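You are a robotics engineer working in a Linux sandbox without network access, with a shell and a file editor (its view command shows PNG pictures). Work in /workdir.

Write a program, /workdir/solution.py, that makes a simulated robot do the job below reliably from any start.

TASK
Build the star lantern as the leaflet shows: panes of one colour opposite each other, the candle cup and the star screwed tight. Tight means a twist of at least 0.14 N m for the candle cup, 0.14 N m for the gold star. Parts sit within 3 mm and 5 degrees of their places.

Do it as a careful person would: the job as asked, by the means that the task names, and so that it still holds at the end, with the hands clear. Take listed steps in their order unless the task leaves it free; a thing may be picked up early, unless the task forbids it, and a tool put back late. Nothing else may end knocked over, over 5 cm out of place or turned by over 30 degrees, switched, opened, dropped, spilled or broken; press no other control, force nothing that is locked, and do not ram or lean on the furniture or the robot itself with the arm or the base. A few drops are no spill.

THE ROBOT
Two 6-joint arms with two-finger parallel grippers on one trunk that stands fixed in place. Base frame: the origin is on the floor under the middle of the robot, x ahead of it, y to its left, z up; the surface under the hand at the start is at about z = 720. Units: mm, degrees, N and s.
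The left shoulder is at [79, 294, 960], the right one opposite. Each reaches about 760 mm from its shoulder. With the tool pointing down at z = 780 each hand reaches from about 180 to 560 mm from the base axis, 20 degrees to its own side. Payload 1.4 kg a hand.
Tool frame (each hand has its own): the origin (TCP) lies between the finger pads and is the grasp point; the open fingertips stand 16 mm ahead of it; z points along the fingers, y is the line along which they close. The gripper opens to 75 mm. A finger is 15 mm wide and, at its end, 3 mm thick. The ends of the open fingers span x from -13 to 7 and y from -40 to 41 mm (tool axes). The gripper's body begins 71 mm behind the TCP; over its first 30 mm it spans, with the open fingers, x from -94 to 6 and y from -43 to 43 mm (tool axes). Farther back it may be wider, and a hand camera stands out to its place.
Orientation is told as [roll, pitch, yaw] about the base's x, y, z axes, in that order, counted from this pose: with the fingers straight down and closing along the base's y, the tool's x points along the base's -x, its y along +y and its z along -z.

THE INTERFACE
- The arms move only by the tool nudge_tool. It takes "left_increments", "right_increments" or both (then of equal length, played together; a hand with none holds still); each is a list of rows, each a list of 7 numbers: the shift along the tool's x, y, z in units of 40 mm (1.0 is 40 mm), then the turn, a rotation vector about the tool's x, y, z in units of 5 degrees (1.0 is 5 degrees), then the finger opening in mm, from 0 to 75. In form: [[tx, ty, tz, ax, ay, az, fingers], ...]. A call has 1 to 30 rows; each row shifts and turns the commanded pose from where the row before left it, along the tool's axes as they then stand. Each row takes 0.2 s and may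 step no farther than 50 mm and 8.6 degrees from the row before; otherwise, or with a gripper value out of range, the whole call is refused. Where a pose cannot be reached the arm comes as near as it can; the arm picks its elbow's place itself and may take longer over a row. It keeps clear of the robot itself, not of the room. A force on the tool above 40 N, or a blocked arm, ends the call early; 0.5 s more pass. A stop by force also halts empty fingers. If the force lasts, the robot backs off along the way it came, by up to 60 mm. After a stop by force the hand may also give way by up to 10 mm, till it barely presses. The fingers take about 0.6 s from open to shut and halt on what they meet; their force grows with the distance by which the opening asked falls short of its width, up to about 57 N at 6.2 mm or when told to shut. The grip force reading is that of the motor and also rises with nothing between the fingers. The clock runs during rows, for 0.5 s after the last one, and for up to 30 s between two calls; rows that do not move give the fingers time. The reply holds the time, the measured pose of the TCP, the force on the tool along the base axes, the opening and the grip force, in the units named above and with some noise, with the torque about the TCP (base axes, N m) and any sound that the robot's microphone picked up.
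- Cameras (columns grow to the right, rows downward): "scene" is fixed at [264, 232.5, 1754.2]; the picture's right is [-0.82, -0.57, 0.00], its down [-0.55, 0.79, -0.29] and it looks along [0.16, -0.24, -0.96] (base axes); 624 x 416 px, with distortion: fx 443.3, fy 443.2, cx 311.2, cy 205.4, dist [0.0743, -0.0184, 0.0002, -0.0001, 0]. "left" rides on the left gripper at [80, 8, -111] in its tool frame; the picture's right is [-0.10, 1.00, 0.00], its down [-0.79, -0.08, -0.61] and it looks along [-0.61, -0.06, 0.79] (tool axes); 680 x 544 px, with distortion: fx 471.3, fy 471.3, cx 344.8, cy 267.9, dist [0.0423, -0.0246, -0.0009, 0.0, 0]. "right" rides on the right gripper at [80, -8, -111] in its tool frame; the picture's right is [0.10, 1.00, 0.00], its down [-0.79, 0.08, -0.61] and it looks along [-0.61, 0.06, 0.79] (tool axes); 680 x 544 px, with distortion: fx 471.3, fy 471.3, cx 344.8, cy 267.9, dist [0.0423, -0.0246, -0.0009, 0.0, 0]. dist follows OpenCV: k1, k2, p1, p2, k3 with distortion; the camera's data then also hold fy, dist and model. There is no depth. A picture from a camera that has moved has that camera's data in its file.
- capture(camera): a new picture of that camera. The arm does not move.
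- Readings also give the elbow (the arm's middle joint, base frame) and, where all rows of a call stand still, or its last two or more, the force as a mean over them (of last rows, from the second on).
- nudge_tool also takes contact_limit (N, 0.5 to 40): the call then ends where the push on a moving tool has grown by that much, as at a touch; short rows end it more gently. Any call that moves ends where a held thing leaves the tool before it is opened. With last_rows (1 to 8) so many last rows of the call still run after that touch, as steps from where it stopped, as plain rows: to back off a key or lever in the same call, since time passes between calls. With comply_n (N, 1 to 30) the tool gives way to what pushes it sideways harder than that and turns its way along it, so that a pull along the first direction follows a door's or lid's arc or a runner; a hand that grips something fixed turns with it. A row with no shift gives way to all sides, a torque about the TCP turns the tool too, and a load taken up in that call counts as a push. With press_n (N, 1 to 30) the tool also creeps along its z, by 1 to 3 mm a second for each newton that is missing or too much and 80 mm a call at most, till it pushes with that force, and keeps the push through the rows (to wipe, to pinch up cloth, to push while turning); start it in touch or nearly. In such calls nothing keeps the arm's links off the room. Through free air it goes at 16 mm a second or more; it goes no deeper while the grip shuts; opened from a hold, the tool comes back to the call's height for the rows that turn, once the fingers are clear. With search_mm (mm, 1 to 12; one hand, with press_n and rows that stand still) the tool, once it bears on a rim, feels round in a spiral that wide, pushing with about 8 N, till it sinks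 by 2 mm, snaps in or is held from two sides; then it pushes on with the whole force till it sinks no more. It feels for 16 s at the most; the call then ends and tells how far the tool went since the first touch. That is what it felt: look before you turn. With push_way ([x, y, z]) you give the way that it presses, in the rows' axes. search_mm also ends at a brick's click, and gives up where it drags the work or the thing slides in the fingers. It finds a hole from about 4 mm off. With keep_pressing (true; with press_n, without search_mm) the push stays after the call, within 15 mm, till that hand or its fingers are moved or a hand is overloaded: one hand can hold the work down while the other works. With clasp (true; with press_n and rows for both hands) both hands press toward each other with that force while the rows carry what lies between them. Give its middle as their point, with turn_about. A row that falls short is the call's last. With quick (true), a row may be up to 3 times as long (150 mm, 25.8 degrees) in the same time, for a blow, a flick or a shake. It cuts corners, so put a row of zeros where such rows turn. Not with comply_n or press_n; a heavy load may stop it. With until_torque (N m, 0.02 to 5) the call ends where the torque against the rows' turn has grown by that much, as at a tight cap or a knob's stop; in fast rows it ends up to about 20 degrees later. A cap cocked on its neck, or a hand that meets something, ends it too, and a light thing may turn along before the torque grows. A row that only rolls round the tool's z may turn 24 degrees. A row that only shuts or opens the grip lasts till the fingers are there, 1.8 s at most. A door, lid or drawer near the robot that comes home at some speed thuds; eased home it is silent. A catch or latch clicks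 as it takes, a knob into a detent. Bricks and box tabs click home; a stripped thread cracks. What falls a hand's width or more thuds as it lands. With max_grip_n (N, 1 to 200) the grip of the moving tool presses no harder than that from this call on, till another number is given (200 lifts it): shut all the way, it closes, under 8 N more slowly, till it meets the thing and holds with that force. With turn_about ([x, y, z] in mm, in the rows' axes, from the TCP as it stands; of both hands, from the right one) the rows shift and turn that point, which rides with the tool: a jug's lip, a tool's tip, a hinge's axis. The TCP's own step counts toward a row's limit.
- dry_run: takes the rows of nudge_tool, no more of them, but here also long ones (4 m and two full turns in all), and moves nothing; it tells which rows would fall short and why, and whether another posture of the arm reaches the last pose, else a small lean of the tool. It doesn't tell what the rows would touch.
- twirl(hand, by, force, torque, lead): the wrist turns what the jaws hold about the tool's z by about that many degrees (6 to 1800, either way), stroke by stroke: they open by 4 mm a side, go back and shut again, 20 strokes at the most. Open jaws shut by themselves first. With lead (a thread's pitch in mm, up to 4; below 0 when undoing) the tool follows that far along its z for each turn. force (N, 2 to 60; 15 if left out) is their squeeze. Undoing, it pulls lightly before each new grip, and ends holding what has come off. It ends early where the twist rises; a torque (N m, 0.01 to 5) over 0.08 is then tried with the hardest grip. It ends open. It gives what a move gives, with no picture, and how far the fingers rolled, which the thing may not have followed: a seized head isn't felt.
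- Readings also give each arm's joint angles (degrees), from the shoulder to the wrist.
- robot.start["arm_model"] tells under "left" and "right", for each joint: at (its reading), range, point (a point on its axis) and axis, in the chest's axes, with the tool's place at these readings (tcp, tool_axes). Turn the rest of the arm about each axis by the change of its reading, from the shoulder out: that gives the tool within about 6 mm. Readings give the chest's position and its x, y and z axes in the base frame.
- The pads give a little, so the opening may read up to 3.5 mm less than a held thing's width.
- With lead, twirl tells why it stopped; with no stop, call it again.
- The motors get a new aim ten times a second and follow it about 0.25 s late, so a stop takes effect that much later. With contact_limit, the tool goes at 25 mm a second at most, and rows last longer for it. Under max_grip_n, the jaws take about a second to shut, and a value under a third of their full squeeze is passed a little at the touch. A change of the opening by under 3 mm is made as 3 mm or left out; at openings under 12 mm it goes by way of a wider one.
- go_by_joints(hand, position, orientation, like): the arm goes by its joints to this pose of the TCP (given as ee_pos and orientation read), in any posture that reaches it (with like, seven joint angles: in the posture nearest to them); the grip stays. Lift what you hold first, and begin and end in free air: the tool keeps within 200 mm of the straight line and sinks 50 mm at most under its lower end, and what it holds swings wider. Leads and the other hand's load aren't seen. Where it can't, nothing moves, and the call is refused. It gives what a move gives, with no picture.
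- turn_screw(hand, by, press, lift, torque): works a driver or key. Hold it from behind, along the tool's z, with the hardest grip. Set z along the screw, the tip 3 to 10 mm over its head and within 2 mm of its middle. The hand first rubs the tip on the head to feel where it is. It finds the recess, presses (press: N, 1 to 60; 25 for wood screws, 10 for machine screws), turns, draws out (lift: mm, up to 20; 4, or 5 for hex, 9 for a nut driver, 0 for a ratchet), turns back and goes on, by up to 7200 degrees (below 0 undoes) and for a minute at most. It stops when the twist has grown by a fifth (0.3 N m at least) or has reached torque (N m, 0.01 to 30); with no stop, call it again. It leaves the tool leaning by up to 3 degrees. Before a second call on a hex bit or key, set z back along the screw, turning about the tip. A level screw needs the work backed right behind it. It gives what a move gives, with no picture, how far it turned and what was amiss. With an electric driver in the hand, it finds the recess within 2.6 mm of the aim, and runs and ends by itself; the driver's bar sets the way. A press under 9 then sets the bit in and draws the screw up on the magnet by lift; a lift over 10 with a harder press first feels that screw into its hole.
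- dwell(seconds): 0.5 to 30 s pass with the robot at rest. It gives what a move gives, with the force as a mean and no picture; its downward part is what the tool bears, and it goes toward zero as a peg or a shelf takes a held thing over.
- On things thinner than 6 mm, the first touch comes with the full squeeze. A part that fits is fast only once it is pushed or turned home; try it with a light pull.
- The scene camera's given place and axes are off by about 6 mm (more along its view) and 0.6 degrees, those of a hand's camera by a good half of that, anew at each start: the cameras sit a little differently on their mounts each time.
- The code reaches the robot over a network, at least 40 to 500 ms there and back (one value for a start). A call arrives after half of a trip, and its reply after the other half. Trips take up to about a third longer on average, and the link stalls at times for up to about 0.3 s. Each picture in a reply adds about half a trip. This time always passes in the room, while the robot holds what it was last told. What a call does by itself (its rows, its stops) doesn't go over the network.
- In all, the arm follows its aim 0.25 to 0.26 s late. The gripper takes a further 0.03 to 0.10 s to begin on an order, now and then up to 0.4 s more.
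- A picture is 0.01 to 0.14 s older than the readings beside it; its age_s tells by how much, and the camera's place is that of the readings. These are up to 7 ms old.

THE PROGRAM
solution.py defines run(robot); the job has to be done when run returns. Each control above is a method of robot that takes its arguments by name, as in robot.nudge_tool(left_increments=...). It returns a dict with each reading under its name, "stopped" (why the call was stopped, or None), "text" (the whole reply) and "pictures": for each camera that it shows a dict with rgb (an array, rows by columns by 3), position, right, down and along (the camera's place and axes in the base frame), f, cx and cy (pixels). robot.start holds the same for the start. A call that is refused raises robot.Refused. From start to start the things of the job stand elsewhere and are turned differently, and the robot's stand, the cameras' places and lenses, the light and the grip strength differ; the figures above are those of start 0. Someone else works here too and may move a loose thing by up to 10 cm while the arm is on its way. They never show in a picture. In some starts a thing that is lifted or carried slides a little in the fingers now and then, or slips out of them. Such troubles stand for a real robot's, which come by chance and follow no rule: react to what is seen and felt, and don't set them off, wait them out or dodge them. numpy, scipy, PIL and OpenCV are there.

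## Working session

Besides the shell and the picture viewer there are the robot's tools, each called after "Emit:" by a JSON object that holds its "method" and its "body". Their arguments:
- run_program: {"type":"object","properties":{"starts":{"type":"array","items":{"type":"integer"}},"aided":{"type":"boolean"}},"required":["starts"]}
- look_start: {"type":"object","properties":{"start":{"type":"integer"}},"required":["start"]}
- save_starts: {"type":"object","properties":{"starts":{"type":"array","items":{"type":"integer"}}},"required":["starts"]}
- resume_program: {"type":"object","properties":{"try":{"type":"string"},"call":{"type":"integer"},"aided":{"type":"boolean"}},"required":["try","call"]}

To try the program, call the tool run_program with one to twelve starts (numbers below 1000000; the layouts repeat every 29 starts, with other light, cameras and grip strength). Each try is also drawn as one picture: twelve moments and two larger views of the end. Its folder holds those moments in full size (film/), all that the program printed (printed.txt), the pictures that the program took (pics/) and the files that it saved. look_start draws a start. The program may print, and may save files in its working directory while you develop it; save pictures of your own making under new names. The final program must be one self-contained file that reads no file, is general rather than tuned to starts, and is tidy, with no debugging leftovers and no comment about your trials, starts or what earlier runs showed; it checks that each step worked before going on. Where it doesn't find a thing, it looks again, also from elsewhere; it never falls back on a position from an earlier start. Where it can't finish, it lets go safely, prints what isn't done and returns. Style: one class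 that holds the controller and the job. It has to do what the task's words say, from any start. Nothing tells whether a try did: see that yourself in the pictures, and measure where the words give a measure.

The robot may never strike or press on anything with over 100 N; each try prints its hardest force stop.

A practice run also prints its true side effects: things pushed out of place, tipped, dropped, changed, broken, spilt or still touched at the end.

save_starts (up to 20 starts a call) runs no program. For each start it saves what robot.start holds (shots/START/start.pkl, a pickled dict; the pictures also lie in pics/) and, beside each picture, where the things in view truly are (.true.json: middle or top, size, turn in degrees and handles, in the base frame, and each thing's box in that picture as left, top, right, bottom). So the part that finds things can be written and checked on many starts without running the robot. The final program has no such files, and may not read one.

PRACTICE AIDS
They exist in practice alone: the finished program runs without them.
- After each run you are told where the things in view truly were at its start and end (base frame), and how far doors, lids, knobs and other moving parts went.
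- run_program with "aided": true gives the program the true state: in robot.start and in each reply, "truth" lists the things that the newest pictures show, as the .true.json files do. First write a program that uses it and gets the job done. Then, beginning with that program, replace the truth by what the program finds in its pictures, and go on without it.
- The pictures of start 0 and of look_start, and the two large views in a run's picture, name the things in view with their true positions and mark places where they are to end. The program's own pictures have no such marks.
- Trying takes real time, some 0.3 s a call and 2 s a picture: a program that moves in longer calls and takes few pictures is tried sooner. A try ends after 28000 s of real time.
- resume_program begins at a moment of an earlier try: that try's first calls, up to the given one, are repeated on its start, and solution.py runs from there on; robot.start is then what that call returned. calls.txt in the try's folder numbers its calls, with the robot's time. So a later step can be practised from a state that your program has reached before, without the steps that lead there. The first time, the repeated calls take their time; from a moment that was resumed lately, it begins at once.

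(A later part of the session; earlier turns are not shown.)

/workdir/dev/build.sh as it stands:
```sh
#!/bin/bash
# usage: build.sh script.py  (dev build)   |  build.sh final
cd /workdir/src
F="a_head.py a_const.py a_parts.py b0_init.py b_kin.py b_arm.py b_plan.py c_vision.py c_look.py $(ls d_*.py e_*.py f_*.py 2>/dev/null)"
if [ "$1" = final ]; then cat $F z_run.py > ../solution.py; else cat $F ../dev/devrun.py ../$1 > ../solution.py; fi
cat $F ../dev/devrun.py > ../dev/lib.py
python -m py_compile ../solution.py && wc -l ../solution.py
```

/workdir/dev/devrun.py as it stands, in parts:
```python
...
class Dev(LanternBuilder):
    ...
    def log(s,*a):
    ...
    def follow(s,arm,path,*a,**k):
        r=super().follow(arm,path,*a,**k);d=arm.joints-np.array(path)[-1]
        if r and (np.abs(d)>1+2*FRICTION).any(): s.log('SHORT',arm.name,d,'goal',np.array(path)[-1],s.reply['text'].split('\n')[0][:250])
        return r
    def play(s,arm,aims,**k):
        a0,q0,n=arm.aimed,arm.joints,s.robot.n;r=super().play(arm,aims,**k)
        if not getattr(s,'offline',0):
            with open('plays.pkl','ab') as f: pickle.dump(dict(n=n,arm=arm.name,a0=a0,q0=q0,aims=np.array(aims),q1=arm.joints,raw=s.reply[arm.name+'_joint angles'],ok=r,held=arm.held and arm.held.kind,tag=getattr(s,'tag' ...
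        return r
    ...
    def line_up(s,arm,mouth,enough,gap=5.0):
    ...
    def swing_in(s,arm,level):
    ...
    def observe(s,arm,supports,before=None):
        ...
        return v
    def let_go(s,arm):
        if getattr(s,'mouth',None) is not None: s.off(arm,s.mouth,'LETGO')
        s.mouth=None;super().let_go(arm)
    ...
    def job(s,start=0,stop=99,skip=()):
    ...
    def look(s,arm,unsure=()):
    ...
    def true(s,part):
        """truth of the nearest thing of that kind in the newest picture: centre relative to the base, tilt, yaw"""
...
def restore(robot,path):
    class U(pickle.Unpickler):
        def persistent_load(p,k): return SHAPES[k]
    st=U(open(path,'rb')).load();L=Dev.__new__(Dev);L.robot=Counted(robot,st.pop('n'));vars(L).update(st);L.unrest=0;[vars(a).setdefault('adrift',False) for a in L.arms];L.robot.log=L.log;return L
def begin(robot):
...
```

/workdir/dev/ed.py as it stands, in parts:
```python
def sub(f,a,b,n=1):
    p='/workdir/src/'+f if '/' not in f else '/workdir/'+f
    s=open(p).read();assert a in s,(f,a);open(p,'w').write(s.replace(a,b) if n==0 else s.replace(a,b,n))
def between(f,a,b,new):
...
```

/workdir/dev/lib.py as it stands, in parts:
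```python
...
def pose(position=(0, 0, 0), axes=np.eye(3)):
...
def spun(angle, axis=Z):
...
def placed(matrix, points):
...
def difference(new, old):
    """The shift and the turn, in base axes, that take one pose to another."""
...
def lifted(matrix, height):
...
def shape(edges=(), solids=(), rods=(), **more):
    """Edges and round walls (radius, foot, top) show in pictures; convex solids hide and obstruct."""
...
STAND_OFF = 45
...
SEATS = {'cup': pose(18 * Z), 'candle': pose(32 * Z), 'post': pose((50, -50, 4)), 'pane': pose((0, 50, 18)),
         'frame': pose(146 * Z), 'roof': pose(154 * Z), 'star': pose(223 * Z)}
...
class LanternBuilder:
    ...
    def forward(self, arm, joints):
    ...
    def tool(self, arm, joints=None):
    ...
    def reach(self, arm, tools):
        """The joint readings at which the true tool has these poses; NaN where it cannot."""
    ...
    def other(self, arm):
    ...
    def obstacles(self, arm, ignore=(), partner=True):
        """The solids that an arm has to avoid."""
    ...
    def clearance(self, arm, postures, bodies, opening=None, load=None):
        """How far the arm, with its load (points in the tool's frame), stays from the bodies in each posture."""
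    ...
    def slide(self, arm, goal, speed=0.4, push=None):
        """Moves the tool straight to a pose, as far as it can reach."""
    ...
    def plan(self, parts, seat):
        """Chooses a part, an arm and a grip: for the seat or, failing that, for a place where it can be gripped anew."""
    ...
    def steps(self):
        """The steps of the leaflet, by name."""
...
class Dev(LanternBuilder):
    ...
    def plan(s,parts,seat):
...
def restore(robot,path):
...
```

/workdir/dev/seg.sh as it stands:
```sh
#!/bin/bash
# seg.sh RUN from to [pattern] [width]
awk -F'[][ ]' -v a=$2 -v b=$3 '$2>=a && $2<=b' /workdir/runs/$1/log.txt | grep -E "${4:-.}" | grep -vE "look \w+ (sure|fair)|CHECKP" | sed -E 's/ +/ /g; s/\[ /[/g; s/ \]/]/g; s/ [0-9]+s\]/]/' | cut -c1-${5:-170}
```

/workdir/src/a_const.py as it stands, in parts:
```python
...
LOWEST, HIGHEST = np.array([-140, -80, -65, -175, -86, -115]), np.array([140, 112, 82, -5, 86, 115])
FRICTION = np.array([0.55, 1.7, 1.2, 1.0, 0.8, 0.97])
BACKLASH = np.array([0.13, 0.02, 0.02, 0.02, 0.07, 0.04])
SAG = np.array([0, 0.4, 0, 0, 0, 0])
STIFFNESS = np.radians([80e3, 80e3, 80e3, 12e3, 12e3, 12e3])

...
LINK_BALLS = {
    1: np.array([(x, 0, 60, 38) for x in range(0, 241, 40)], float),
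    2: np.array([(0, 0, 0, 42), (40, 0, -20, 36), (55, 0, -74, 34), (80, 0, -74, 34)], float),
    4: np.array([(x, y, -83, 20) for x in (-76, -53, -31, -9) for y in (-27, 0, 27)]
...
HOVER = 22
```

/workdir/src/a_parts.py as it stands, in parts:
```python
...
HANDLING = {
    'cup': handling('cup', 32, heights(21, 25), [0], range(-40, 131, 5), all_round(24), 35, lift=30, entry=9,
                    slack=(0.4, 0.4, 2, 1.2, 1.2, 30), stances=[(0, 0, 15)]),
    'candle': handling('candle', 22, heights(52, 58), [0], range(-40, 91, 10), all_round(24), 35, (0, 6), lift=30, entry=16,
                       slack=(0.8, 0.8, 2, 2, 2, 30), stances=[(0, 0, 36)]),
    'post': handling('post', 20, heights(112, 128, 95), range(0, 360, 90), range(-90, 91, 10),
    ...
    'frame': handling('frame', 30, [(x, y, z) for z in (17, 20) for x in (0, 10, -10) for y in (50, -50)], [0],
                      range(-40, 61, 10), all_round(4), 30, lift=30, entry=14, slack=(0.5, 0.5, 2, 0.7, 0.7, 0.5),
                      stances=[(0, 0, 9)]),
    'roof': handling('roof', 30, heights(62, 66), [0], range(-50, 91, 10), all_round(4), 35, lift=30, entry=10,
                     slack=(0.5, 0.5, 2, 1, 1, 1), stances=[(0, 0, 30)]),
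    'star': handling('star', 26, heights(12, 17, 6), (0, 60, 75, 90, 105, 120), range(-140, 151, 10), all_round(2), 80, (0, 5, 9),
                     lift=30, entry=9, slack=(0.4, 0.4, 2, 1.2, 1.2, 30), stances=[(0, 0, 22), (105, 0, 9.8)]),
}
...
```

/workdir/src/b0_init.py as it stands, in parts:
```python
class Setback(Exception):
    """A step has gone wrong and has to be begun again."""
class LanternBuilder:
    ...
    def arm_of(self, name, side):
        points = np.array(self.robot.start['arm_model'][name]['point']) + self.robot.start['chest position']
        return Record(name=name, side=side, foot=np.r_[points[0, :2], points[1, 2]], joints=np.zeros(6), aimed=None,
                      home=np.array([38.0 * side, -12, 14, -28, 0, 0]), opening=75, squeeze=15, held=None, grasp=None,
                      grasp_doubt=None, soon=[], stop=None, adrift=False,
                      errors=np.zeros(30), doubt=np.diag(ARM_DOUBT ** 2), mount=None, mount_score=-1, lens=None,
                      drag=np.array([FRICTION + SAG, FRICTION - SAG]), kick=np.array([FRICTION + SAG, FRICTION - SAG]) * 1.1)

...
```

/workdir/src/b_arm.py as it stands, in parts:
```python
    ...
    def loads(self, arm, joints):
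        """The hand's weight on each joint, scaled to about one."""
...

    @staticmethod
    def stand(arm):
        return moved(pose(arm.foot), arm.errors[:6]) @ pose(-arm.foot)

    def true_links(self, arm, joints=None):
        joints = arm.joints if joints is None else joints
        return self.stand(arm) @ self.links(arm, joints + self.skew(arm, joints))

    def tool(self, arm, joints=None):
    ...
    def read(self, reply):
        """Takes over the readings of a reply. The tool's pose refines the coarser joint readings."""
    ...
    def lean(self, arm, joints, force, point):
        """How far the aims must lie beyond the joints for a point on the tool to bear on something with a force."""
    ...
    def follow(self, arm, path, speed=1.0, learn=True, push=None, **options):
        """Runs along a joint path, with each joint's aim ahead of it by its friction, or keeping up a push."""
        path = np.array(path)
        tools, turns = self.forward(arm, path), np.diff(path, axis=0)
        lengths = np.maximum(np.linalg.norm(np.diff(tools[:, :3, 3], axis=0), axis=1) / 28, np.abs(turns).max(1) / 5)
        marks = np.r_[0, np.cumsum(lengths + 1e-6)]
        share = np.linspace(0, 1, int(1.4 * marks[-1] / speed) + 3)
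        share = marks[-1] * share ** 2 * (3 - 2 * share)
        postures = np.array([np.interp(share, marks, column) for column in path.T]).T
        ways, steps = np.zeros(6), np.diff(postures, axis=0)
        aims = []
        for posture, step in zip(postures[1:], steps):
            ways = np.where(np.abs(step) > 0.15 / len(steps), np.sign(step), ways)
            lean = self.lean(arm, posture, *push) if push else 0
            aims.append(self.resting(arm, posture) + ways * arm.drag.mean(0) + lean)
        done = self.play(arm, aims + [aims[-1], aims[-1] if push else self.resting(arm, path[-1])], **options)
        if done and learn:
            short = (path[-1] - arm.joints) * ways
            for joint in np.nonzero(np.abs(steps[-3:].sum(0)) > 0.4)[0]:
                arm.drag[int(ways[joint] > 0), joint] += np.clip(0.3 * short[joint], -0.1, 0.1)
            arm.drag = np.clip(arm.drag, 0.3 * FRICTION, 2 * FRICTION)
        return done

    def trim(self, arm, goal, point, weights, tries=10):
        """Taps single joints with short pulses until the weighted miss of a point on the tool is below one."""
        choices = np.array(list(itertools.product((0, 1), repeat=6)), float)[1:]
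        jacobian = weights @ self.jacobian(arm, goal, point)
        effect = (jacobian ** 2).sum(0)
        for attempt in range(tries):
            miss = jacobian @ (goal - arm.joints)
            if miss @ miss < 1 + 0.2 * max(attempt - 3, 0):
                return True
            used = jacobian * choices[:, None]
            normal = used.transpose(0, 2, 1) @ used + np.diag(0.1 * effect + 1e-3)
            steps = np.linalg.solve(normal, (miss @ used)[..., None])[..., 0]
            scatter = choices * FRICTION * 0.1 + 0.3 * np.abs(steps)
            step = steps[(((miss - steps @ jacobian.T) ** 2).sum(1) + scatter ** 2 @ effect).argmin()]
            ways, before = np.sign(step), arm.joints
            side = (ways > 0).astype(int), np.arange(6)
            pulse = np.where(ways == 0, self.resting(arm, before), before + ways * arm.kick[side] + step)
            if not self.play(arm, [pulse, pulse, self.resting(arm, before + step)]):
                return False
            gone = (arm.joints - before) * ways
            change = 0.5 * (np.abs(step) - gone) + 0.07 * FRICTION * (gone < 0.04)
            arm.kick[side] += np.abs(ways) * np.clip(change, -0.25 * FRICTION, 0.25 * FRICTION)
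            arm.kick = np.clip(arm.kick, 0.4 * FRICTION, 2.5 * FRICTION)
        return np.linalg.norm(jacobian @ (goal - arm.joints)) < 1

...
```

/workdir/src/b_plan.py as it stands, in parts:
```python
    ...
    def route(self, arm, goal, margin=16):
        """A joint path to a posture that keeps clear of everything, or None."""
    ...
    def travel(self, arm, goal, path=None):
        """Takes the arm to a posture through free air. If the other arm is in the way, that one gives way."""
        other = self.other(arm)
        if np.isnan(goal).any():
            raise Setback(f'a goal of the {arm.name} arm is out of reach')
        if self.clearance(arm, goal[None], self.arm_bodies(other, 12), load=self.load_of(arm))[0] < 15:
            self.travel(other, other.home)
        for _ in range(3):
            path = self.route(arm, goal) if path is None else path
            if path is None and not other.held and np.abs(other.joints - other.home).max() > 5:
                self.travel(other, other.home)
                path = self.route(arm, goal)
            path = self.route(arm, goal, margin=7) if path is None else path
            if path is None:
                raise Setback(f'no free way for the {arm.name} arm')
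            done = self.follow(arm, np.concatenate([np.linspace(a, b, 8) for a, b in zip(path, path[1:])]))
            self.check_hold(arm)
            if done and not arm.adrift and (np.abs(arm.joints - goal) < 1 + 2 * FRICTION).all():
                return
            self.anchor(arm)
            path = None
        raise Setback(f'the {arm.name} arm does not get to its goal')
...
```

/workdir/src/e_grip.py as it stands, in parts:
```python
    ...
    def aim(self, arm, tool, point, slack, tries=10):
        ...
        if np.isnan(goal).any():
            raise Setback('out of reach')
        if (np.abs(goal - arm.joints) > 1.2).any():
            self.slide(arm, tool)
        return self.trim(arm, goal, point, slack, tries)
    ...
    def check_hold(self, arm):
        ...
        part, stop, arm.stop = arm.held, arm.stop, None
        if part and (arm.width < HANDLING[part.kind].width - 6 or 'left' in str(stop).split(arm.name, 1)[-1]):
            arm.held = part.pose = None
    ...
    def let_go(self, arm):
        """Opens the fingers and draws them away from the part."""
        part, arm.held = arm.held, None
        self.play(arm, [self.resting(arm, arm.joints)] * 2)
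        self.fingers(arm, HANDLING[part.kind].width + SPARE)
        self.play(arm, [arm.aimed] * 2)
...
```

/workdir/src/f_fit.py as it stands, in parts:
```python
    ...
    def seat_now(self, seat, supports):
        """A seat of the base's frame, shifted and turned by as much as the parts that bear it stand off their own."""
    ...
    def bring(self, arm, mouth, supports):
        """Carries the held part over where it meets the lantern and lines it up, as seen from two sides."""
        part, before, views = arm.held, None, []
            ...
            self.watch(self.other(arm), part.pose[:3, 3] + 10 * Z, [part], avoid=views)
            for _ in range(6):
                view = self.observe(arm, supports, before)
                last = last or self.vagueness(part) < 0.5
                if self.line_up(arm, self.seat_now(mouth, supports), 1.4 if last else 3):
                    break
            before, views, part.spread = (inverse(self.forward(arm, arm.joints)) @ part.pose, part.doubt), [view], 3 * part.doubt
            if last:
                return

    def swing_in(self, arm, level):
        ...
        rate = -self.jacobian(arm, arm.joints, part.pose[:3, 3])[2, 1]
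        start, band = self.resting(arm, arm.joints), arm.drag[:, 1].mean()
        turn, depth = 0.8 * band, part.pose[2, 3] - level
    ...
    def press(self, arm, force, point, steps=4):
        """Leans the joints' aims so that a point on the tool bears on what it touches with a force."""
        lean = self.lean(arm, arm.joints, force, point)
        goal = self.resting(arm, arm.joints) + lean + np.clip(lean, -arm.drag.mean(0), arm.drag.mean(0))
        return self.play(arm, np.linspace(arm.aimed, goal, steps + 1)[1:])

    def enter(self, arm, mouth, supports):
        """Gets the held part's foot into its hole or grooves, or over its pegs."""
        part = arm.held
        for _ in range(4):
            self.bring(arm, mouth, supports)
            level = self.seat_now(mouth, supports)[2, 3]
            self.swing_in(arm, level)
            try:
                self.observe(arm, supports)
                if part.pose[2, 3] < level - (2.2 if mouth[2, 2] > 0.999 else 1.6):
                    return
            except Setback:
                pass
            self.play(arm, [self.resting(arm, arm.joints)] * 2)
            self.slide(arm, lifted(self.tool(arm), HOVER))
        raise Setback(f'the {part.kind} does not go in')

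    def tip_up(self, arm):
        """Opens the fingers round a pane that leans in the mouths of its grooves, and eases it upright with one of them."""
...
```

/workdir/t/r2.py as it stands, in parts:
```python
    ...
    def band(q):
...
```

```bash
cd /workdir && ls runs | tail -5 && ls runs/026_* && df -h . | tail -1 && free -m | head -2 && cat > dev/fr.py <<'E'
import sys,glob;sys.path.insert(0,'/workdir/dev')
from lib import *
np.set_printoptions(precision=2,suppress=True,linewidth=200,sign=' ',floatmode='fixed')
for f in sorted(glob.glob('/workdir/runs/02[6-9]*/band.pkl')):
  D=pickle.load(open(f,'rb'))
  for name in ('left','right'):
    E=[d for d in D if d[0]==name];ld=np.array([d[2] for d in E]);c=np.array([d[3] for d in E]);h=np.array([d[4] for d in E])
    print(f[14:25],name)
    for j in range(6):
        l=ld[:,j] if j else ld[:,1]
        A=np.c_[np.ones(len(l)),np.abs(l)];k=np.linalg.lstsq(A,h[:,j],rcond=None)[0];B=np.c_[np.ones(len(l)),l];m=np.linalg.lstsq(B,c[:,j],rcond=None)[0]
        print('  J',j+1,'load %.2f..%.2f'%(l.min(),l.max()),'half',k,'res %.2f of %.2f'%((h[:,j]-A@k).std(),h[:,j].std()),'centre',m,'res %.2f'%(c[:,j]-B@m).std())
E
python dev/fr.py
```

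```text
024_start0
025_start0
026_start0
026_start10
026_start5
runs/026_start0:
pics
plays.pkl
printed.txt
solution.py

runs/026_start10:
band.pkl
calls.txt
film
film.png
pics
plays.pkl
printed.txt
solution.py

runs/026_start5:
pics
plays.pkl
printed.txt
solution.py
/dev/vda        252G  2.7G   79G   4% /
               total        used        free      shared  buff/cache   available
Mem:            3984         208        3874          13          50        3775
026_start10 left
  J 1 load 0.59..0.99 half [ 0.58 -0.07] res 0.11 of 0.11 centre [ 0.14 -0.17] res 0.09
  J 2 load 0.59..0.99 half [-1.01  2.67] res 0.18 of 0.37 centre [-0.29  0.50] res 0.12
  J 3 load 0.84..1.21 half [ 0.23  0.61] res 0.28 of 0.29 centre [ 0.19 -0.01] res 0.17
  J 4 load -0.00..1.08 half [ 0.81  0.45] res 0.15 of 0.22 centre [ 0.04  0.02] res 0.18
  J 5 load -0.60..0.65 half [ 0.71  0.93] res 0.12 of 0.22 centre [-0.02  0.43] res 0.11
  J 6 load -0.53..0.55 half [ 0.87  0.07] res 0.09 of 0.09 centre [ 0.01 -0.14] res 0.11
026_start10 right
  J 1 load 0.67..1.11 half [ 0.58 -0.10] res 0.10 of 0.10 centre [ 0.07 -0.09] res 0.05
  J 2 load 0.67..1.11 half [ 0.19  1.22] res 0.17 of 0.25 centre [ 0.28 -0.13] res 0.09
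  J 3 load 0.81..1.22 half [ 1.60 -0.54] res 0.28 of 0.29 centre [ 0.97 -0.74] res 0.22
  J 4 load -0.07..1.09 half [ 0.47  0.51] res 0.19 of 0.25 centre [-0.06  0.17] res 0.17
  J 5 load -0.40..0.49 half [ 0.77  0.29] res 0.13 of 0.14 centre [-0.02  0.34] res 0.08
  J 6 load -0.42..0.61 half [ 0.72  0.05] res 0.11 of 0.11 centre [ 0.03  0.05] res 0.11
```

```bash
cd /workdir
cat > dev/fr2.py <<'E'
import sys,glob;sys.path.insert(0,'/workdir/dev')
from lib import *
np.set_printoptions(precision=2,suppress=True,linewidth=200,sign=' ',floatmode='fixed')
D=pickle.load(open('/workdir/runs/026_start10/band.pkl','rb'))
F0=np.array([.52,.05,.45,.62,.72,.8]);F1=np.array([0,1.45,.55,.5,.6,0])
R=[]
for name,q,ld,c,h,pul in D:
    d=F0+F1*np.abs(ld)
    for w,a,g in pul: R.append(np.c_[np.arange(6),np.full(6,name=='right'),w,(a*h*w-c)*w/d*(a>0),g*w,d])
R=np.concatenate(R)
edges=[0.01,1.1,1.3,1.5,1.7,1.9,2.2,3]
print(edges)
for j in range(6):
    r=R[R[:,0]==j];z=r[r[:,3]==0]
    print('J',j+1,'idle sd %.2f'%z[:,4].std(),end=' | ')
    for lo,hi in zip(edges,edges[1:]):
        x=r[(r[:,3]>lo)&(r[:,3]<=hi)];print('%.2f±%.2f'%(x[:,4].mean(),x[:,4].std()) if len(x) else '--',end='  ')
    print()
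    for side in (0,1):
      for w in (-1,1):
        x=r[(r[:,1]==side)&(r[:,2]==w)&(r[:,3]>1.25)];A=np.c_[x[:,5],x[:,3]*x[:,5]];k=np.linalg.lstsq(A,x[:,4],rcond=None)[0]
        print('    thr %.2f gain %.2f res %.2f'%(-k[0]/k[1],k[1],(x[:,4]-A@k).std()),end='')
    print()
E
python dev/fr2.py; cat runs/026_start0/printed.txt | head -5; grep -c . runs/026_start10/calls.txt; grep go_by runs/026_start10/calls.txt -B1 | head -8
```

```text
[0.01, 1.1, 1.3, 1.5, 1.7, 1.9, 2.2, 3]
J 1 idle sd 0.03 | 0.00±0.02  0.02±0.04  0.02±0.04  0.03±0.04  0.09±0.11  0.17±0.15  0.30±0.12  
    thr 1.06 gain 0.19 res 0.07    thr 1.46 gain 0.56 res 0.08    thr 1.36 gain 0.51 res 0.10    thr 1.39 gain 0.71 res 0.11
J 2 idle sd 0.02 | 0.04±0.11  0.15±0.19  0.18±0.21  0.59±0.28  0.62±0.37  0.78±0.41  1.21±0.35  
    thr 1.23 gain 0.67 res 0.24    thr 1.19 gain 1.12 res 0.20    thr 1.25 gain 0.86 res 0.22    thr 0.85 gain 0.78 res 0.23
J 3 idle sd 0.03 | 0.08±0.17  0.15±0.20  0.36±0.36  0.33±0.40  0.85±0.29  0.64±0.31  0.88±0.44  
    thr 1.28 gain 0.82 res 0.25    thr 0.94 gain 1.00 res 0.37    thr 1.00 gain 0.49 res 0.36    thr -3.52 gain 0.12 res 0.38
J 4 idle sd 0.04 | 0.06±0.13  0.11±0.15  0.30±0.25  0.39±0.24  0.50±0.21  0.61±0.23  0.77±0.32  
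    thr 1.13 gain 0.66 res 0.19    thr 0.84 gain 0.56 res 0.27    thr 0.81 gain 0.48 res 0.22    thr -0.45 gain 0.25 res 0.22
J 5 idle sd 0.03 | 0.01±0.03  0.11±0.12  0.13±0.13  0.22±0.15  0.29±0.15  0.42±0.21  0.62±0.18  
    thr 1.23 gain 0.57 res 0.13    thr 1.22 gain 0.62 res 0.13    thr 1.18 gain 0.62 res 0.15    thr 0.77 gain 0.35 res 0.13
J 6 idle sd 0.04 | 0.04±0.11  0.12±0.13  0.18±0.09  0.22±0.12  0.32±0.15  0.44±0.12  0.63±0.15  
    thr 1.24 gain 0.57 res 0.13    thr 1.28 gain 0.65 res 0.11    thr 0.98 gain 0.68 res 0.09    thr 0.94 gain 0.58 res 0.09
402
1 0.8 s go_by_joints
2 1.6 s go_by_joints
--
6 16.4 s nudge_tool
7 17.3 s go_by_joints
--
20 40.8 s nudge_tool
21 41.6 s go_by_joints
```

```bash
cd /workdir && cat dev/ed.py && python - <<'E'
import sys;sys.path.insert(0,'dev')
from ed import *
def rep(f,a,b):
    p='/workdir/src/'+f;s=open(p).read();assert s.count(a)==1,(f,a,s.count(a));open(p,'w').write(s.replace(a,b))
rep('a_const.py',"FRICTION = np.array([0.55, 1.7, 1.2, 1.0, 0.8, 0.97])\n","FRICTION, LOAD_FRICTION = np.array([0.52, 0.05, 0.5, 0.62, 0.72, 0.8]), np.array([0, 1.5, 0.55, 0.5, 0.6, 0])\n")
rep('a_const.py',"SAG = np.array([0, 0.4, 0, 0, 0, 0])\n","SAG = np.array([0, 0.2, 0.15, 0.07, 0.35, 0])\n")
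rep('b0_init.py',"drag=np.array([FRICTION + SAG, FRICTION - SAG]), kick=np.array([FRICTION + SAG, FRICTION - SAG]) * 1.1)","wear=np.ones(6), bias=np.zeros(6), kick=np.tile([1.4, 1.15, 1.15, 1.1, 1.2, 1.15], (2, 1)))")
rep('b_arm.py','''    @staticmethod
    def resting(arm, joints):
        """The aim that keeps joints in the middle of their friction band."""
        return joints + (arm.drag[1] - arm.drag[0]) / 2

    def anchor(self, arm):
        """Gives the arm an absolute aim where it stands, after a call that has left its aim unknown."""
''','''    def band(self, arm, joints):
        """How far each joint's aim has to lie off the middle of its friction band to keep it moving."""
        return arm.wear * (FRICTION + LOAD_FRICTION * np.abs(self.loads(arm, joints)))

    def resting(self, arm, joints):
        """The aim that keeps joints in the middle of their friction band, under the weight of the hand and its part."""
        aim = joints - SAG * self.loads(arm, joints) - arm.bias
        if arm.held:
            middle = placed(self.forward(arm, joints) @ arm.grasp, arm.held.shape.middle * Z)
            aim = aim + self.lean(arm, joints, HANDLING[arm.held.kind].weight * Z, middle)
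        return aim

    def anchor(self, arm):
        """Gives the arm an absolute aim where it stands, as the sum of many steps does not stay true."""
''')
rep('b_arm.py',"ways * arm.drag.mean(0) + lean)","ways * self.band(arm, posture) + lean)")
rep('b_arm.py','''            short = (path[-1] - arm.joints) * ways
            for joint in np.nonzero(np.abs(steps[-3:].sum(0)) > 0.4)[0]:
                arm.drag[int(ways[joint] > 0), joint] += np.clip(0.3 * short[joint], -0.1, 0.1)
            arm.drag = np.clip(arm.drag, 0.3 * FRICTION, 2 * FRICTION)
''','''            short = (path[-1] - arm.joints) * ways * (np.abs(steps[-3:].sum(0)) > 0.4) / self.band(arm, path[-1])
            arm.wear = np.clip(arm.wear + np.clip(0.15 * short, -0.05, 0.05), 0.6, 1.6)
''')
rep('b_arm.py',"        effect = (jacobian ** 2).sum(0)\n","        effect, band = (jacobian ** 2).sum(0), self.band(arm, goal)\n")
rep('b_arm.py',"scatter = choices * FRICTION * 0.1 + 0.3 * np.abs(steps)","scatter = choices * band * 0.1 + 0.3 * np.abs(steps)")
rep('b_arm.py',"pulse = np.where(ways == 0, self.resting(arm, before), before + ways * arm.kick[side] + step)","pulse = self.resting(arm, before) + ways * arm.kick[side] * band + 1.2 * step")
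rep('b_arm.py','''            change = 0.5 * (np.abs(step) - gone) + 0.07 * FRICTION * (gone < 0.04)
            arm.kick[side] += np.abs(ways) * np.clip(change, -0.25 * FRICTION, 0.25 * FRICTION)
            arm.kick = np.clip(arm.kick, 0.4 * FRICTION, 2.5 * FRICTION)
''','''            change = 0.5 * (np.abs(step) - gone) / band + 0.07 * (gone < 0.04)
            arm.kick[side] += np.abs(ways) * np.clip(change, -0.25, 0.25)
            arm.kick = np.clip(arm.kick, 0.5, 2.2)
            strayed = (gone <= 0) & (np.abs(arm.joints - before) > 0.25)
            arm.bias = np.clip(arm.bias + strayed * np.sign(arm.joints - before) * 0.5 * band, -2 * band, 2 * band)
''')
rep('b_plan.py','''        for _ in range(3):
            path = self.route(arm, goal) if path is None else path
''','''        for _ in range(3):
            self.anchor(arm)
            path = self.route(arm, goal) if path is None else path
''')
rep('b_plan.py','''(np.abs(arm.joints - goal) < 1 + 2 * FRICTION).all():
                return
            self.anchor(arm)
''','''np.abs(arm.joints - goal).max() < 3:
                return
''')
rep('e_grip.py','''            raise Setback('out of reach')
''','''            raise Setback('out of reach')
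        self.anchor(arm)
''')
rep('e_grip.py',"'left' in str(stop).split(arm.name, 1)[-1]","'held thing left' in str(stop)")
rep('e_grip.py',"        part, arm.held = arm.held, None\n        self.play(arm, [self.resting(arm, arm.joints)] * 2)\n","        part, arm.held, arm.bias = arm.held, None, np.zeros(6)\n        self.play(arm, [self.resting(arm, arm.joints)] * 2)\n")
rep('f_fit.py',"arm.drag[:, 1].mean()","self.band(arm, arm.joints)[1]")
rep('f_fit.py','''        lean = self.lean(arm, arm.joints, force, point)
        goal = self.resting(arm, arm.joints) + lean + np.clip(lean, -arm.drag.mean(0), arm.drag.mean(0))
''','''        lean, band = self.lean(arm, arm.joints, force, point), self.band(arm, arm.joints)
        goal = self.resting(arm, arm.joints) + lean + np.clip(lean, -band, band)
''')
p='src/a_parts.py';s=open(p).read()
for a,w in (("lift=30, entry=9,\n                    slack=(0.4, 0.4, 2, 1.2, 1.2, 30), stances=[(0, 0, 15)]",0.4),("lift=30, entry=16",0.25),("lift=34",0.3),("lift=40",0.5),("lift=30, entry=14",1.0),("lift=30, entry=10",0.8),("lift=30, entry=9, slack",0.3)):
    assert s.count(a)==1,a;s=s.replace(a,f"weight={w}, "+a)
open(p,'w').write(s)
p='dev/devrun.py';s=open(p).read()
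s=s.replace("(np.abs(d)>1+2*FRICTION).any()","(np.abs(d)>2).any()").replace("rest=s.resting(arm,np.zeros(6))","rest=s.resting(arm,q0)-q0")
s=s.replace("[vars(a).setdefault('adrift',False) for a in L.arms]","[vars(a).setdefault(k,v) for a in L.arms for k,v in dict(adrift=False,bias=np.zeros(6)).items()];[vars(a).update(wear=np.ones(6),kick=np.tile([1.4,1.15,1.15,1.1,1.2,1.15],(2,1))) for a in L.arms if not hasattr(a,'wear')]")
open(p,'w').write(s)
E
grep -n "drag\|FRICTION" src/*.py; dev/seg.sh 023_start0 808 940 "line|SWUNG|measure|UNSURE|SHORT|STOP|TOOK|grasp|LETGO" 160 | head -50
```

```text
def sub(f,a,b,n=1):
    p='/workdir/src/'+f if '/' not in f else '/workdir/'+f
    s=open(p).read();assert a in s,(f,a);open(p,'w').write(s.replace(a,b) if n==0 else s.replace(a,b,n))
def between(f,a,b,new):
    p='/workdir/src/'+f if '/' not in f else '/workdir/'+f
    s=open(p).read();i=s.index(a);j=s.index(b,i+1) if b else len(s);open(p,'w').write(s[:i]+new+s[j:])
src/a_const.py:8:FRICTION, LOAD_FRICTION = np.array([0.52, 0.05, 0.5, 0.62, 0.72, 0.8]), np.array([0, 1.5, 0.55, 0.5, 0.6, 0])
src/b_arm.py:77:        return arm.wear * (FRICTION + LOAD_FRICTION * np.abs(self.loads(arm, joints)))
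[815] STOP nudge_tool stopped in row 20 (left hand): the held thing left the tool; the commanded pose is now the measured one
[820] look left UNSURE 0.25 251 chg [0. 0. 0. 0. 0. 0.] cpu 0.3
[820] measure pane 0.78 94 chg [1.34 0.47 -0.36 3.2 0.87 0.58] vague 6.33 true [-2.3 2.1 1.] t3 y0.0
[827] grasp 0.74 88 chg [0.32 -0.21 -3.48 -0.15 1.23 -0.12] w 1.9
[827] TOOK pane 1.9 57.1
[830] look left UNSURE 0.0 0 chg [0. 0. 0. 0. 0. 0.] cpu 0.2
[830] measure pane 0.78 88 chg [0.09 -0.96 0.02 -0.53 -0.05 -0.05] vague 53.36 true [-1.6 -2.5 0.8] t2 y-90.0
[832] look right UNSURE 0.25 415 chg [0. 0. 0. 0. 0. 0.] cpu 0.3
[833] look left UNSURE 0.0 0 chg [0. 0. 0. 0. 0. 0.] cpu 0.1
[833] measure pane 0.73 267 chg [-2.57 -6.53 1.67 -2.26 0.49 -0.07] vague 4.23 true [0.6 1.2 0.2] t2 y-90.0
[840] line False [2.55 -5.4 28.26 -2.3 -0.63 0.48]
[841] look right UNSURE 0.24 391 chg [0. 0. 0. 0. 0. 0.] cpu 0.3
[842] look left UNSURE 0.0 0 chg [0. 0. 0. 0. 0. 0.] cpu 0.1
[842] measure pane 0.76 265 chg [-1.48 -3.51 0.99 -0.5 0.06 -0.23] vague 4.68 true [-0.3 -0.3 -1.2] t1 y-91.0
[853] line False [-1.08 -2.25 5.63 -0.15 -1.26 -1.36]
[854] look right UNSURE 0.25 403 chg [0. 0. 0. 0. 0. 0.] cpu 0.4
[855] look left UNSURE 0.0 0 chg [0. 0. 0. 0. 0. 0.] cpu 0.1
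[855] measure pane 0.74 263 chg [-0.38 -0.47 0.35 0.08 -0.04 -0.18] vague 4.67 true [-0.1 -0.1 -1.7] t1 y-89.0
[855] line True [0.4 0.29 4.09 0.63 -1.08 -0.17]
[857] look right UNSURE 0.24 581 chg [0. 0. 0. 0. 0. 0.] cpu 0.3
[858] look left UNSURE 0.0 0 chg [0. 0. 0. 0. 0. 0.] cpu 0.2
[858] measure pane 0.76 287 chg [-0.9 0.16 -0.38 0.2 -0.03 -0.24] vague 3.81 true [0.8 1. -1.4] t1 y-89.0
[869] line False [-0.22 -0.06 3.84 0.82 -1.13 -0.31]
[870] look right UNSURE 0.23 547 chg [0. 0. 0. 0. 0. 0.] cpu 0.3
[871] look left UNSURE 0.0 0 chg [0. 0. 0. 0. 0. 0.] cpu 0.1
[871] measure pane 0.76 284 chg [-0.51 -0.08 0.11 0.58 -0.27 -0.32] vague 4.08 true [0.4 0.3 -1.7] t2 y-89.0
[882] line False [1.48 0.57 5.12 1.13 -1.57 -0.42]
[883] look right UNSURE 0.21 541 chg [0. 0. 0. 0. 0. 0.] cpu 0.3
[884] look left UNSURE 0.0 0 chg [0. 0. 0. 0. 0. 0.] cpu 0.1
[884] measure pane 0.76 286 chg [-0.65 -0.18 -0.05 0.52 -0.22 -0.31] vague 4.11 true [1.1 0.8 -1.6] t1 y-89.0
[895] line False [1.02 0.76 5.98 0.64 -0.84 0.07]
[896] look right UNSURE 0.23 524 chg [0. 0. 0. 0. 0. 0.] cpu 0.5
[897] look left UNSURE 0.0 0 chg [0. 0. 0. 0. 0. 0.] cpu 0.2
[897] measure pane 0.77 284 chg [-0.86 -0.09 0.02 0.46 -0.16 -0.34] vague 4.16 true [1. 1.2 -1.5] t1 y-89.0
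[899] line False [-0.17 1.47 5.83 0.78 -0.74 -0.24]
[900] look right UNSURE 0.25 556 chg [0. 0. 0. 0. 0. 0.] cpu 0.5
[901] look left UNSURE 0.0 0 chg [0. 0. 0. 0. 0. 0.] cpu 0.2
[901] measure pane 0.76 285 chg [-1.01 -0.5 0.18 0.49 -0.18 -0.37] vague 4.18 true [0.9 0.7 -2.3] t0 y-89.0
[912] line False [0.48 -0.25 4.68 0.17 -0.35 0.95]
[913] look right UNSURE 0.24 557 chg [0. 0. 0. 0. 0. 0.] cpu 0.4
[914] look left UNSURE 0.0 0 chg [0. 0. 0. 0. 0. 0.] cpu 0.2
[914] measure pane 0.77 280 chg [-1. 0.03 0.1 0.17 -0.03 -0.23] vague 3.82 true [1.3 0.4 -0.3] t1 y-90.0
[925] line False [-1.77 1.03 2.67 0.46 0.56 0.09]
[927] off SWUNG2 [-3.09 2.05 -11.21 0.9 1.16 -0.48] F [-13.7 1.4 -1.2] aim-q [0. 1.25 0.38 -0.68 0. 0.32] w 1.9
[928] look right UNSURE 0.32 463 chg [0. 0. 0. 0. 0. 0.] cpu 0.4
[929] look left UNSURE 0.0 0 chg [0. 0. 0. 0. 0. 0.] cpu 0.2
[929] measure pane 0.8 271 chg [0.41 2.14 0.59 0.69 -0.07 -0.08] vague 6.25 true [0.6 0.5 -2.] t2 y-91.0
[930] off LETGO [5.23 -1.49 -104.04 -0.39 -1.65 -0.37] F [9.2 -1.3 0.2] aim-q [-0.06 0.43 0.51 -0.03 0.49 0.81] w 1.9
[936] look left UNSURE 0.26 494 chg [0. 0. 0. 0. 0. 0.] cpu 0.4
[937] look right UNSURE 0.24 402 chg [0. 0. 0. 0. 0. 0.] cpu 0.3
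```

```bash
cd /workdir && dev/seg.sh 023_start0 790 820 . 200 | tail -14; cat > dev/o1.py <<'E'
import sys;sys.path.insert(0,'/workdir/dev')
from lib import *
np.set_printoptions(precision=1,suppress=True,linewidth=200)
L=restore(Record(start=None,Refused=KeyError),'/workdir/runs/023_start0/ck/step7.pkl');L.loud=0;L.offline=1
a=L.arms[0];print(a.joints,a.width,a.opening,L.tool(a)[:3,3]-L.base.pose[:3,3],L.clearance(a,a.joints[None],L.obstacles(a)))
for b in L.obstacles(a):
    c=L.clearance(a,a.joints[None],[b])[0]
    if c<25: print(getattr(b,'kind',None),b.pose[:3,3],c)
P=L.plan([p for p in L.panes if p.colour=='red'],L.base.pose@spun(-90)@SEATS['pane'])
g=L.reach(a,P.part.pose@P.taken@P.grip@pose(-STAND_OFF*Z));print(g,L.clearance(a,g[None],L.obstacles(a)),L.clearance(a,g[None],L.obstacles(a),19))
for op in (75,19):
  a.width=op
  for m in (16,7):
    r=L.route(a,g,m);print(op,m,r)
E
python dev/o1.py; python dev/sv.py 023_start0 805,806,820 260 400 3
```

```text
[797] measure post 0.78 338 chg [0.01 -0.24 0.21 -0.15 -0.07 0.16] vague 0.24 true [0.2 -1.3 -0.1] t0 y90.0
[797] obs [-0.42 0.13 -4.74 -0.63 0.34 0.56] base [0.88 -0.94 -0.22]
[799] off LETGO [0.72 1.98 -13.85 0.35 -0.11 0.04] F [6.4 -2.2 8.7] aim-q [0.06 2.84 1.5 1.53 0.2 0.25] w 19.6
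[806] measure post 0.66 553 chg [-0.1 -0.42 0.42 -0.03 0.44 0.68] vague 0.24 true [-0.4 0.1 -0.3] t0 y89.0
[806] SEAT post 0.66 [-0.15 -0.49 0.44 -0.03 0.45 0.71]
[808] STEP 7 far red pane cpu 123
[808] PLAN pane left 2.33 grip [0. 0. 119.] tilt 85 berth h16 lean0 cpu 0
[810] REPORT no free way for the left arm; trying again
[810] PLAN pane left 2.26 grip [0. 0. 119.] tilt 85 berth h16 lean0 cpu 0
[812] REPORT no free way for the left arm; trying again
[812] PLAN pane left 1.9 grip [0. 0. 119.] tilt 85 berth h16 lean0 cpu 0
[815] STOP nudge_tool stopped in row 20 (left hand): the held thing left the tool; the commanded pose is now the measured one
[820] look left UNSURE 0.25 251 chg [0. 0. 0. 0. 0. 0.] cpu 0.3
[820] measure pane 0.78 94 chg [1.34 0.47 -0.36 3.2 0.87 0.58] vague 6.33 true [-2.3 2.1 1.] t3 y0.0
[-25.4  54.9 -40.8 -22.4 -17.  -63.9] 75.1 75 [-50.4  62.5 134.4] [26.8]
[ -71.8   65.2  -19.2 -119.9   72.2   16.2] [3.9] [3.9]
75 16 [[ -25.4   54.9  -40.8  -22.4  -17.   -63.9]
 [ -49.2   39.4  -26.2  -59.2   26.3  -22.8]
 [ -71.8   65.2  -19.2 -119.9   72.2   16.2]]
75 7 [[ -25.4   54.9  -40.8  -22.4  -17.   -63.9]
 [ -38.3   46.1  -30.9  -41.5    7.7  -41.1]
 [ -48.6   45.8  -27.4  -66.9   26.   -21.3]
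 [ -71.8   65.2  -19.2 -119.9   72.2   16.2]]
19 16 [[ -25.4   54.9  -40.8  -22.4  -17.   -63.9]
 [ -13.9   41.7  -45.2  -12.3   -2.2  -57.6]
 [ -50.    48.   -31.  -101.9   40.3    2.7]
 [ -71.8   65.2  -19.2 -119.9   72.2   16.2]]
19 7 None
```

View /workdir/tmp/m.png

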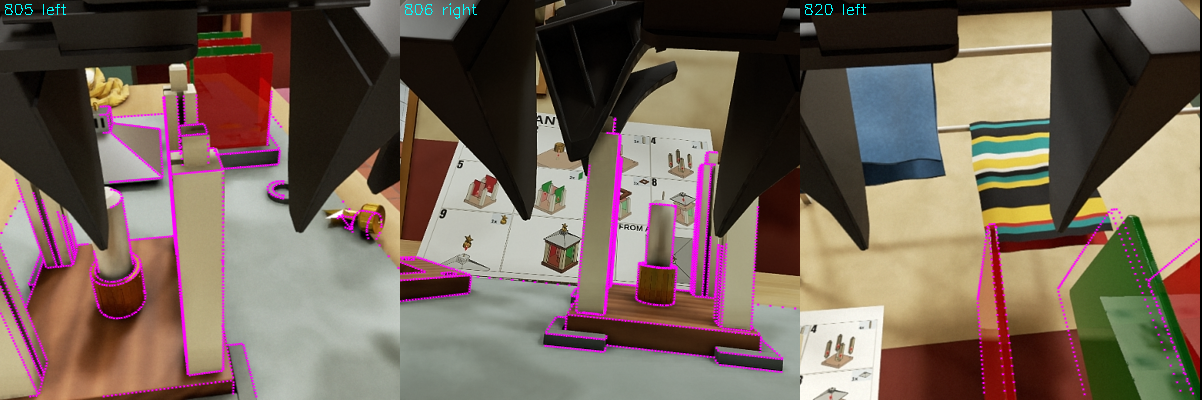

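```bash
cd /workdir && dev/seg.sh 023_start1 945 1310 "line|SWUNG|measure|UNSURE|SHORT|STOP|TOOK|grasp|LETGO" 130 | grep -v "look right UNSURE 0.0 0" | awk 'NR<=22 || /SWUNG|STOP|SHORT/' | head -40;  dev/seg.sh 023_start1 1285 1310 . 170 | tail -14
```

```text
[952] measure pane 0.71 108 chg [-1.98 1.05 0.49 0.69 -1.58 0.38] vague 5.68 true [3.7 -1.3 0.] t3 y0.0
[968] grasp 0.82 88 chg [0.4 -0.57 -2.01 -0.02 0.77 -0.14] w 2.0
[968] TOOK pane 2.0 54.8
[971] measure pane 0.85 89 chg [-0.43 1.76 0.07 0.32 0.05 0.76] vague 59.39 true [-5.1 5.9 2.9] t16 y90.0
[975] measure pane 0.71 254 chg [-3.49 5.92 2.73 1.49 0.75 0.64] vague 9.92 true [-3.1 2.9 -0.1] t15 y90.0
[986] line False [-3.76 1.42 21.91 1.13 0.94 -0.81]
[987] look left UNSURE 0.48 488 chg [0. 0. 0. 0. 0. 0.] cpu 0.4
[988] look right UNSURE 0.64 15 chg [0. 0. 0. 0. 0. 0.] cpu 0.2
[988] measure pane 0.72 258 chg [0.84 -1.93 0.99 -0.22 -0.34 0.17] vague 2.81 true [-1.1 0.8 0.] t20 y90.0
[999] line False [4.3 -0.6 2.2 1.36 -3.3 0.65]
[1001] look right UNSURE 0.58 12 chg [0. 0. 0. 0. 0. 0.] cpu 0.4
[1001] measure pane 0.74 261 chg [-0.46 -0.86 -0.36 -0.02 0.27 -0.25] vague 2.44 true [-1.1 0.9 0.4] t17 y90.0
[1012] line False [-0.16 -0.13 -1.1 2.06 -0.74 1.03]
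[1014] look right UNSURE 0.62 14 chg [0. 0. 0. 0. 0. 0.] cpu 0.2
[1014] measure pane 0.73 257 chg [0.41 0.16 0.15 0.11 -0.12 0.06] vague 2.68 true [-1.1 1.9 0.3] t18 y89.0
[1025] line False [0.9 2.68 -0.63 1.64 -2.01 -0.42]
[1027] look right UNSURE 0.37 10 chg [0. 0. 0. 0. 0. 0.] cpu 0.2
[1027] measure pane 0.74 264 chg [-1.16 0.52 -0.43 -0.01 0.32 0.09] vague 2.34 true [-1.8 1.3 0.1] t16 y90.0
[1038] line False [-0.72 -0.55 -0.06 1.01 0.24 0.36]
[1040] look right UNSURE 0.58 12 chg [0. 0. 0. 0. 0. 0.] cpu 0.3
[1040] measure pane 0.76 257 chg [1.22 -1.83 -0.15 0.03 -0.35 -0.37] vague 2.4 true [-1.1 2.9 0.3] t17 y90.0
[1051] line False [1.03 -0.82 -1.9 2.18 -0.91 0.49]
[1133] off SWUNG3 [6.37 4.67 -2. 3.55 -2.82 1.64] F [-4.1 -1.2 3.] aim-q [0. 2.72 -1.01 2.13 -0.59 -0.62] w 2.0
[1298] off SWUNG1 [-3.78 -1.66 -11.97 0.43 1.1 0.26] F [-11.8 -1.1 -0.9] aim-q [0. 1.14 -0.66 0.28 0. 0.21] w 2.0
[1286] look right UNSURE 0.17 6 chg [0. 0. 0. 0. 0. 0.] cpu 0.3
[1286] measure pane 0.85 282 chg [0.28 -0.22 -0.08 0.09 -0.08 0.07] vague 3.11 true [0.2 0.6 0.4] t18 y91.0
[1286] obs [-0.27 0.62 5.07 1.18 -1.08 0.74] base [-0.35 -2.03 0.39] [-0.49 -0.33 -1.51] [0.14 -0.12 0.24]
[1297] trim False 10 [-2.37 -1.74 4.07 -0.23 0.69 -0.32] -> [0.82 1.13 2.36 -0.58 0.01 -0.32]
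[1297] line False [-0.33 -0.59 5.04 1.19 -1.09 0.59]
[1298] off SWUNG1 [-3.78 -1.66 -11.97 0.43 1.1 0.26] F [-11.8 -1.1 -0.9] aim-q [0. 1.14 -0.66 0.28 0. 0.21] w 2.0
[1299] look left UNSURE 0.4 609 chg [0. 0. 0. 0. 0. 0.] cpu 0.7
[1300] measure pane 0.88 265 chg [0.3 -0.38 -0.01 -0.6 -0.35 0.76] vague 4.81 true [-0.6 0.7 0.8] t15 y91.0
[1300] obs [-3.47 -2.04 -11.98 -0.18 0.76 1.01] base [0.37 -2.01 -0.06] [-0.86 -0.14 -0.73] [-0.17 0.06 -0.01]
[1308] look left UNSURE 0.42 547 chg [0. 0. 0. 0. 0. 0.] cpu 0.6
[1309] look right UNSURE 0.0 0 chg [0. 0. 0. 0. 0. 0.] cpu 0.2
[1309] measure pane 0.12 55 chg [-0.02 -0. -0.62 -0.1 -0.01 0.31] vague 56.9 true [61.8 -14.8 -56.8] t120 y118.0
[1309] SEAT pane 0.12 [-0. 0.16 -0.63 -0.1 -0.01 0.42]
[1309] REPORT the pane is not on its seat; trying again
```

```bash
cd /workdir && python - <<'E'
import sys;sys.path.insert(0,'dev')
from ed import *
sub('a_const.py',"""    1: np.array([(x, 0, 60, 38) for x in range(0, 241, 40)], float),
    2: np.array([(0, 0, 0, 42), (40, 0, -20, 36), (55, 0, -74, 34), (80, 0, -74, 34)], float),""","""    1: np.array([(x, 0, 60, 46) for x in range(0, 241, 40)], float),
    2: np.array([(0, 0, 0, 48), (40, 0, -20, 42), (55, 0, -74, 39), (80, 0, -74, 39)], float),""")
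between('f_fit.py','    def enter(self','    def tip_up','''    def enter(self, arm, mouth, supports):
        """Gets the held part's foot into its hole or grooves, or over its pegs."""
        part = arm.held
        for _ in range(5):
            if self.bring(arm, mouth, supports):
                self.swing_in(arm, self.seat_now(mouth, supports)[2, 3])
                try:
                    self.observe(arm, supports)
                    off = (part.pose - self.seat_now(mouth, supports))[:3, 3]
                    if off[2] < -(2.2 if mouth[2, 2] > 0.999 else 1.6) and np.abs(off[:2]).max() < 2.2:
                        return
                except Setback:
                    pass
                self.play(arm, [self.resting(arm, arm.joints)] * 2)
            self.slide(arm, lifted(self.tool(arm), HOVER))
        raise Setback(f'the {part.kind} does not go in')

''')
sub('f_fit.py','''                if self.line_up(arm, self.seat_now(mouth, supports), 1.4 if last else 3):
                    break
''','''                ready = self.line_up(arm, self.seat_now(mouth, supports), 1.4 + 0.25 * attempt if last else 3)
                if ready:
                    break
''')
sub('f_fit.py',"            for _ in range(6):\n                view = self.observe","            for attempt in range(7):\n                view = self.observe")
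sub('f_fit.py',"            if last:\n                return\n","            if last:\n                return ready\n")
sub('f_fit.py','"""Carries the held part over where it meets the lantern and lines it up, as seen from two sides."""','"""Carries the held part over where it meets the lantern. Tells whether it got lined up, as seen from two sides."""')
sub('dev/devrun.py',"    def let_go(s,arm):","""    def slide(s,arm,goal,*a,**k):
        r=super().slide(arm,goal,*a,**k)
        if getattr(s,'film',0):
            s.log('  slid',difference(s.tool(arm),goal),'F',np.array(s.reply[arm.name+'_wrist_force']),'w',arm.width);s.look(s.other(arm))
        return r
    def tip_up(s,arm):
        s.film=1
        try: super().tip_up(arm)
        finally: s.film=0
    def let_go(s,arm):""")
E
cat > t/r4.py <<'E'
def run(robot):
    L=restore(robot,'/workdir/runs/023_start1/ck/step7.pkl')
    old=Dev.report
    def rep(s,w): old(s,w);raise KeyError
    Dev.report=rep
    L.job(7,9)
E
dev/build.sh t/r4.py
```

```text
1936 ../solution.py
```

Emit:
{"method": "resume_program", "body": {"try": "023_start1", "call": 945, "aided": true}}

```text
start 1: the program ran to its end; ended at 1977 s after 143 calls; force stops 0; side effects: farol pane is still touched; picture: runs/027_start1/film.png
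truly, at the start (base frame, mm): short candle middle [411.0, -105.0, 765.0], turned 36.0 degrees; grooved post middle [480.0, 160.0, 807.0], turned -90.0 degrees; grooved post middle [480.0, 220.0, 807.0], turned -90.0 degrees; grooved post middle [480.0, 280.0, 807.0], turned -90.0 degrees; grooved post middle [480.0, 340.0, 807.0], turned -90.0 degrees; red pane middle [490.0, -267.0, 793.0], turned 0.0 degrees; green pane middle [490.0, -319.0, 793.0], turned 0.0 degrees; red pane middle [490.0, -371.0, 793.0], turned 0.0 degrees; green pane middle [490.0, -423.0, 793.0], turned 0.0 degrees; top frame middle [637.0, 226.0, 738.0], turned 114.0 degrees; tin roof middle [664.0, -382.0, 768.0], turned 120.0 degrees; candle cup middle [532.0, 101.0, 744.0], turned -60.0 degrees; gold star middle [395.0, -184.0, 735.0], turned -26.0 degrees; lantern board middle [565.0, -40.0, 734.0], turned -90.0 degrees; lantern base middle [610.0, -40.0, 742.0], turned -90.0 degrees
truly, at the end (base frame, mm): short candle middle [609.0, -41.0, 797.0], turned 46.0 degrees; grooved post middle [659.0, 10.0, 811.0], turned 90.0 degrees; grooved post middle [659.0, -91.0, 811.0], turned -90.0 degrees; grooved post middle [559.0, 9.0, 811.0], turned 90.0 degrees; grooved post middle [559.0, -91.0, 811.0], turned -177.0 degrees; red pane middle [490.0, -268.0, 793.0], turned 0.0 degrees; red pane middle [637.0, -39.0, 953.0], turned 90.0 degrees; green pane middle [490.0, -424.0, 793.0], turned 0.0 degrees; top frame middle [637.0, 226.0, 738.0], turned 114.0 degrees; tin roof middle [664.0, -382.0, 768.0], turned 120.0 degrees; candle cup middle [609.0, -41.0, 762.0], turned -77.0 degrees; gold star middle [391.0, -184.0, 733.0], turned -39.0 degrees; lantern board middle [565.0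, -40.0, 734.0], turned -90.0 degrees; lantern base middle [609.0, -41.0, 742.0], turned -90.0 degrees; lantern leaflet middle [885.0, -36.0, 853.0], turned -91.0 degrees
1088 a goal of the right arm is out of reach; trying again
CRASH 7 KeyError()
```

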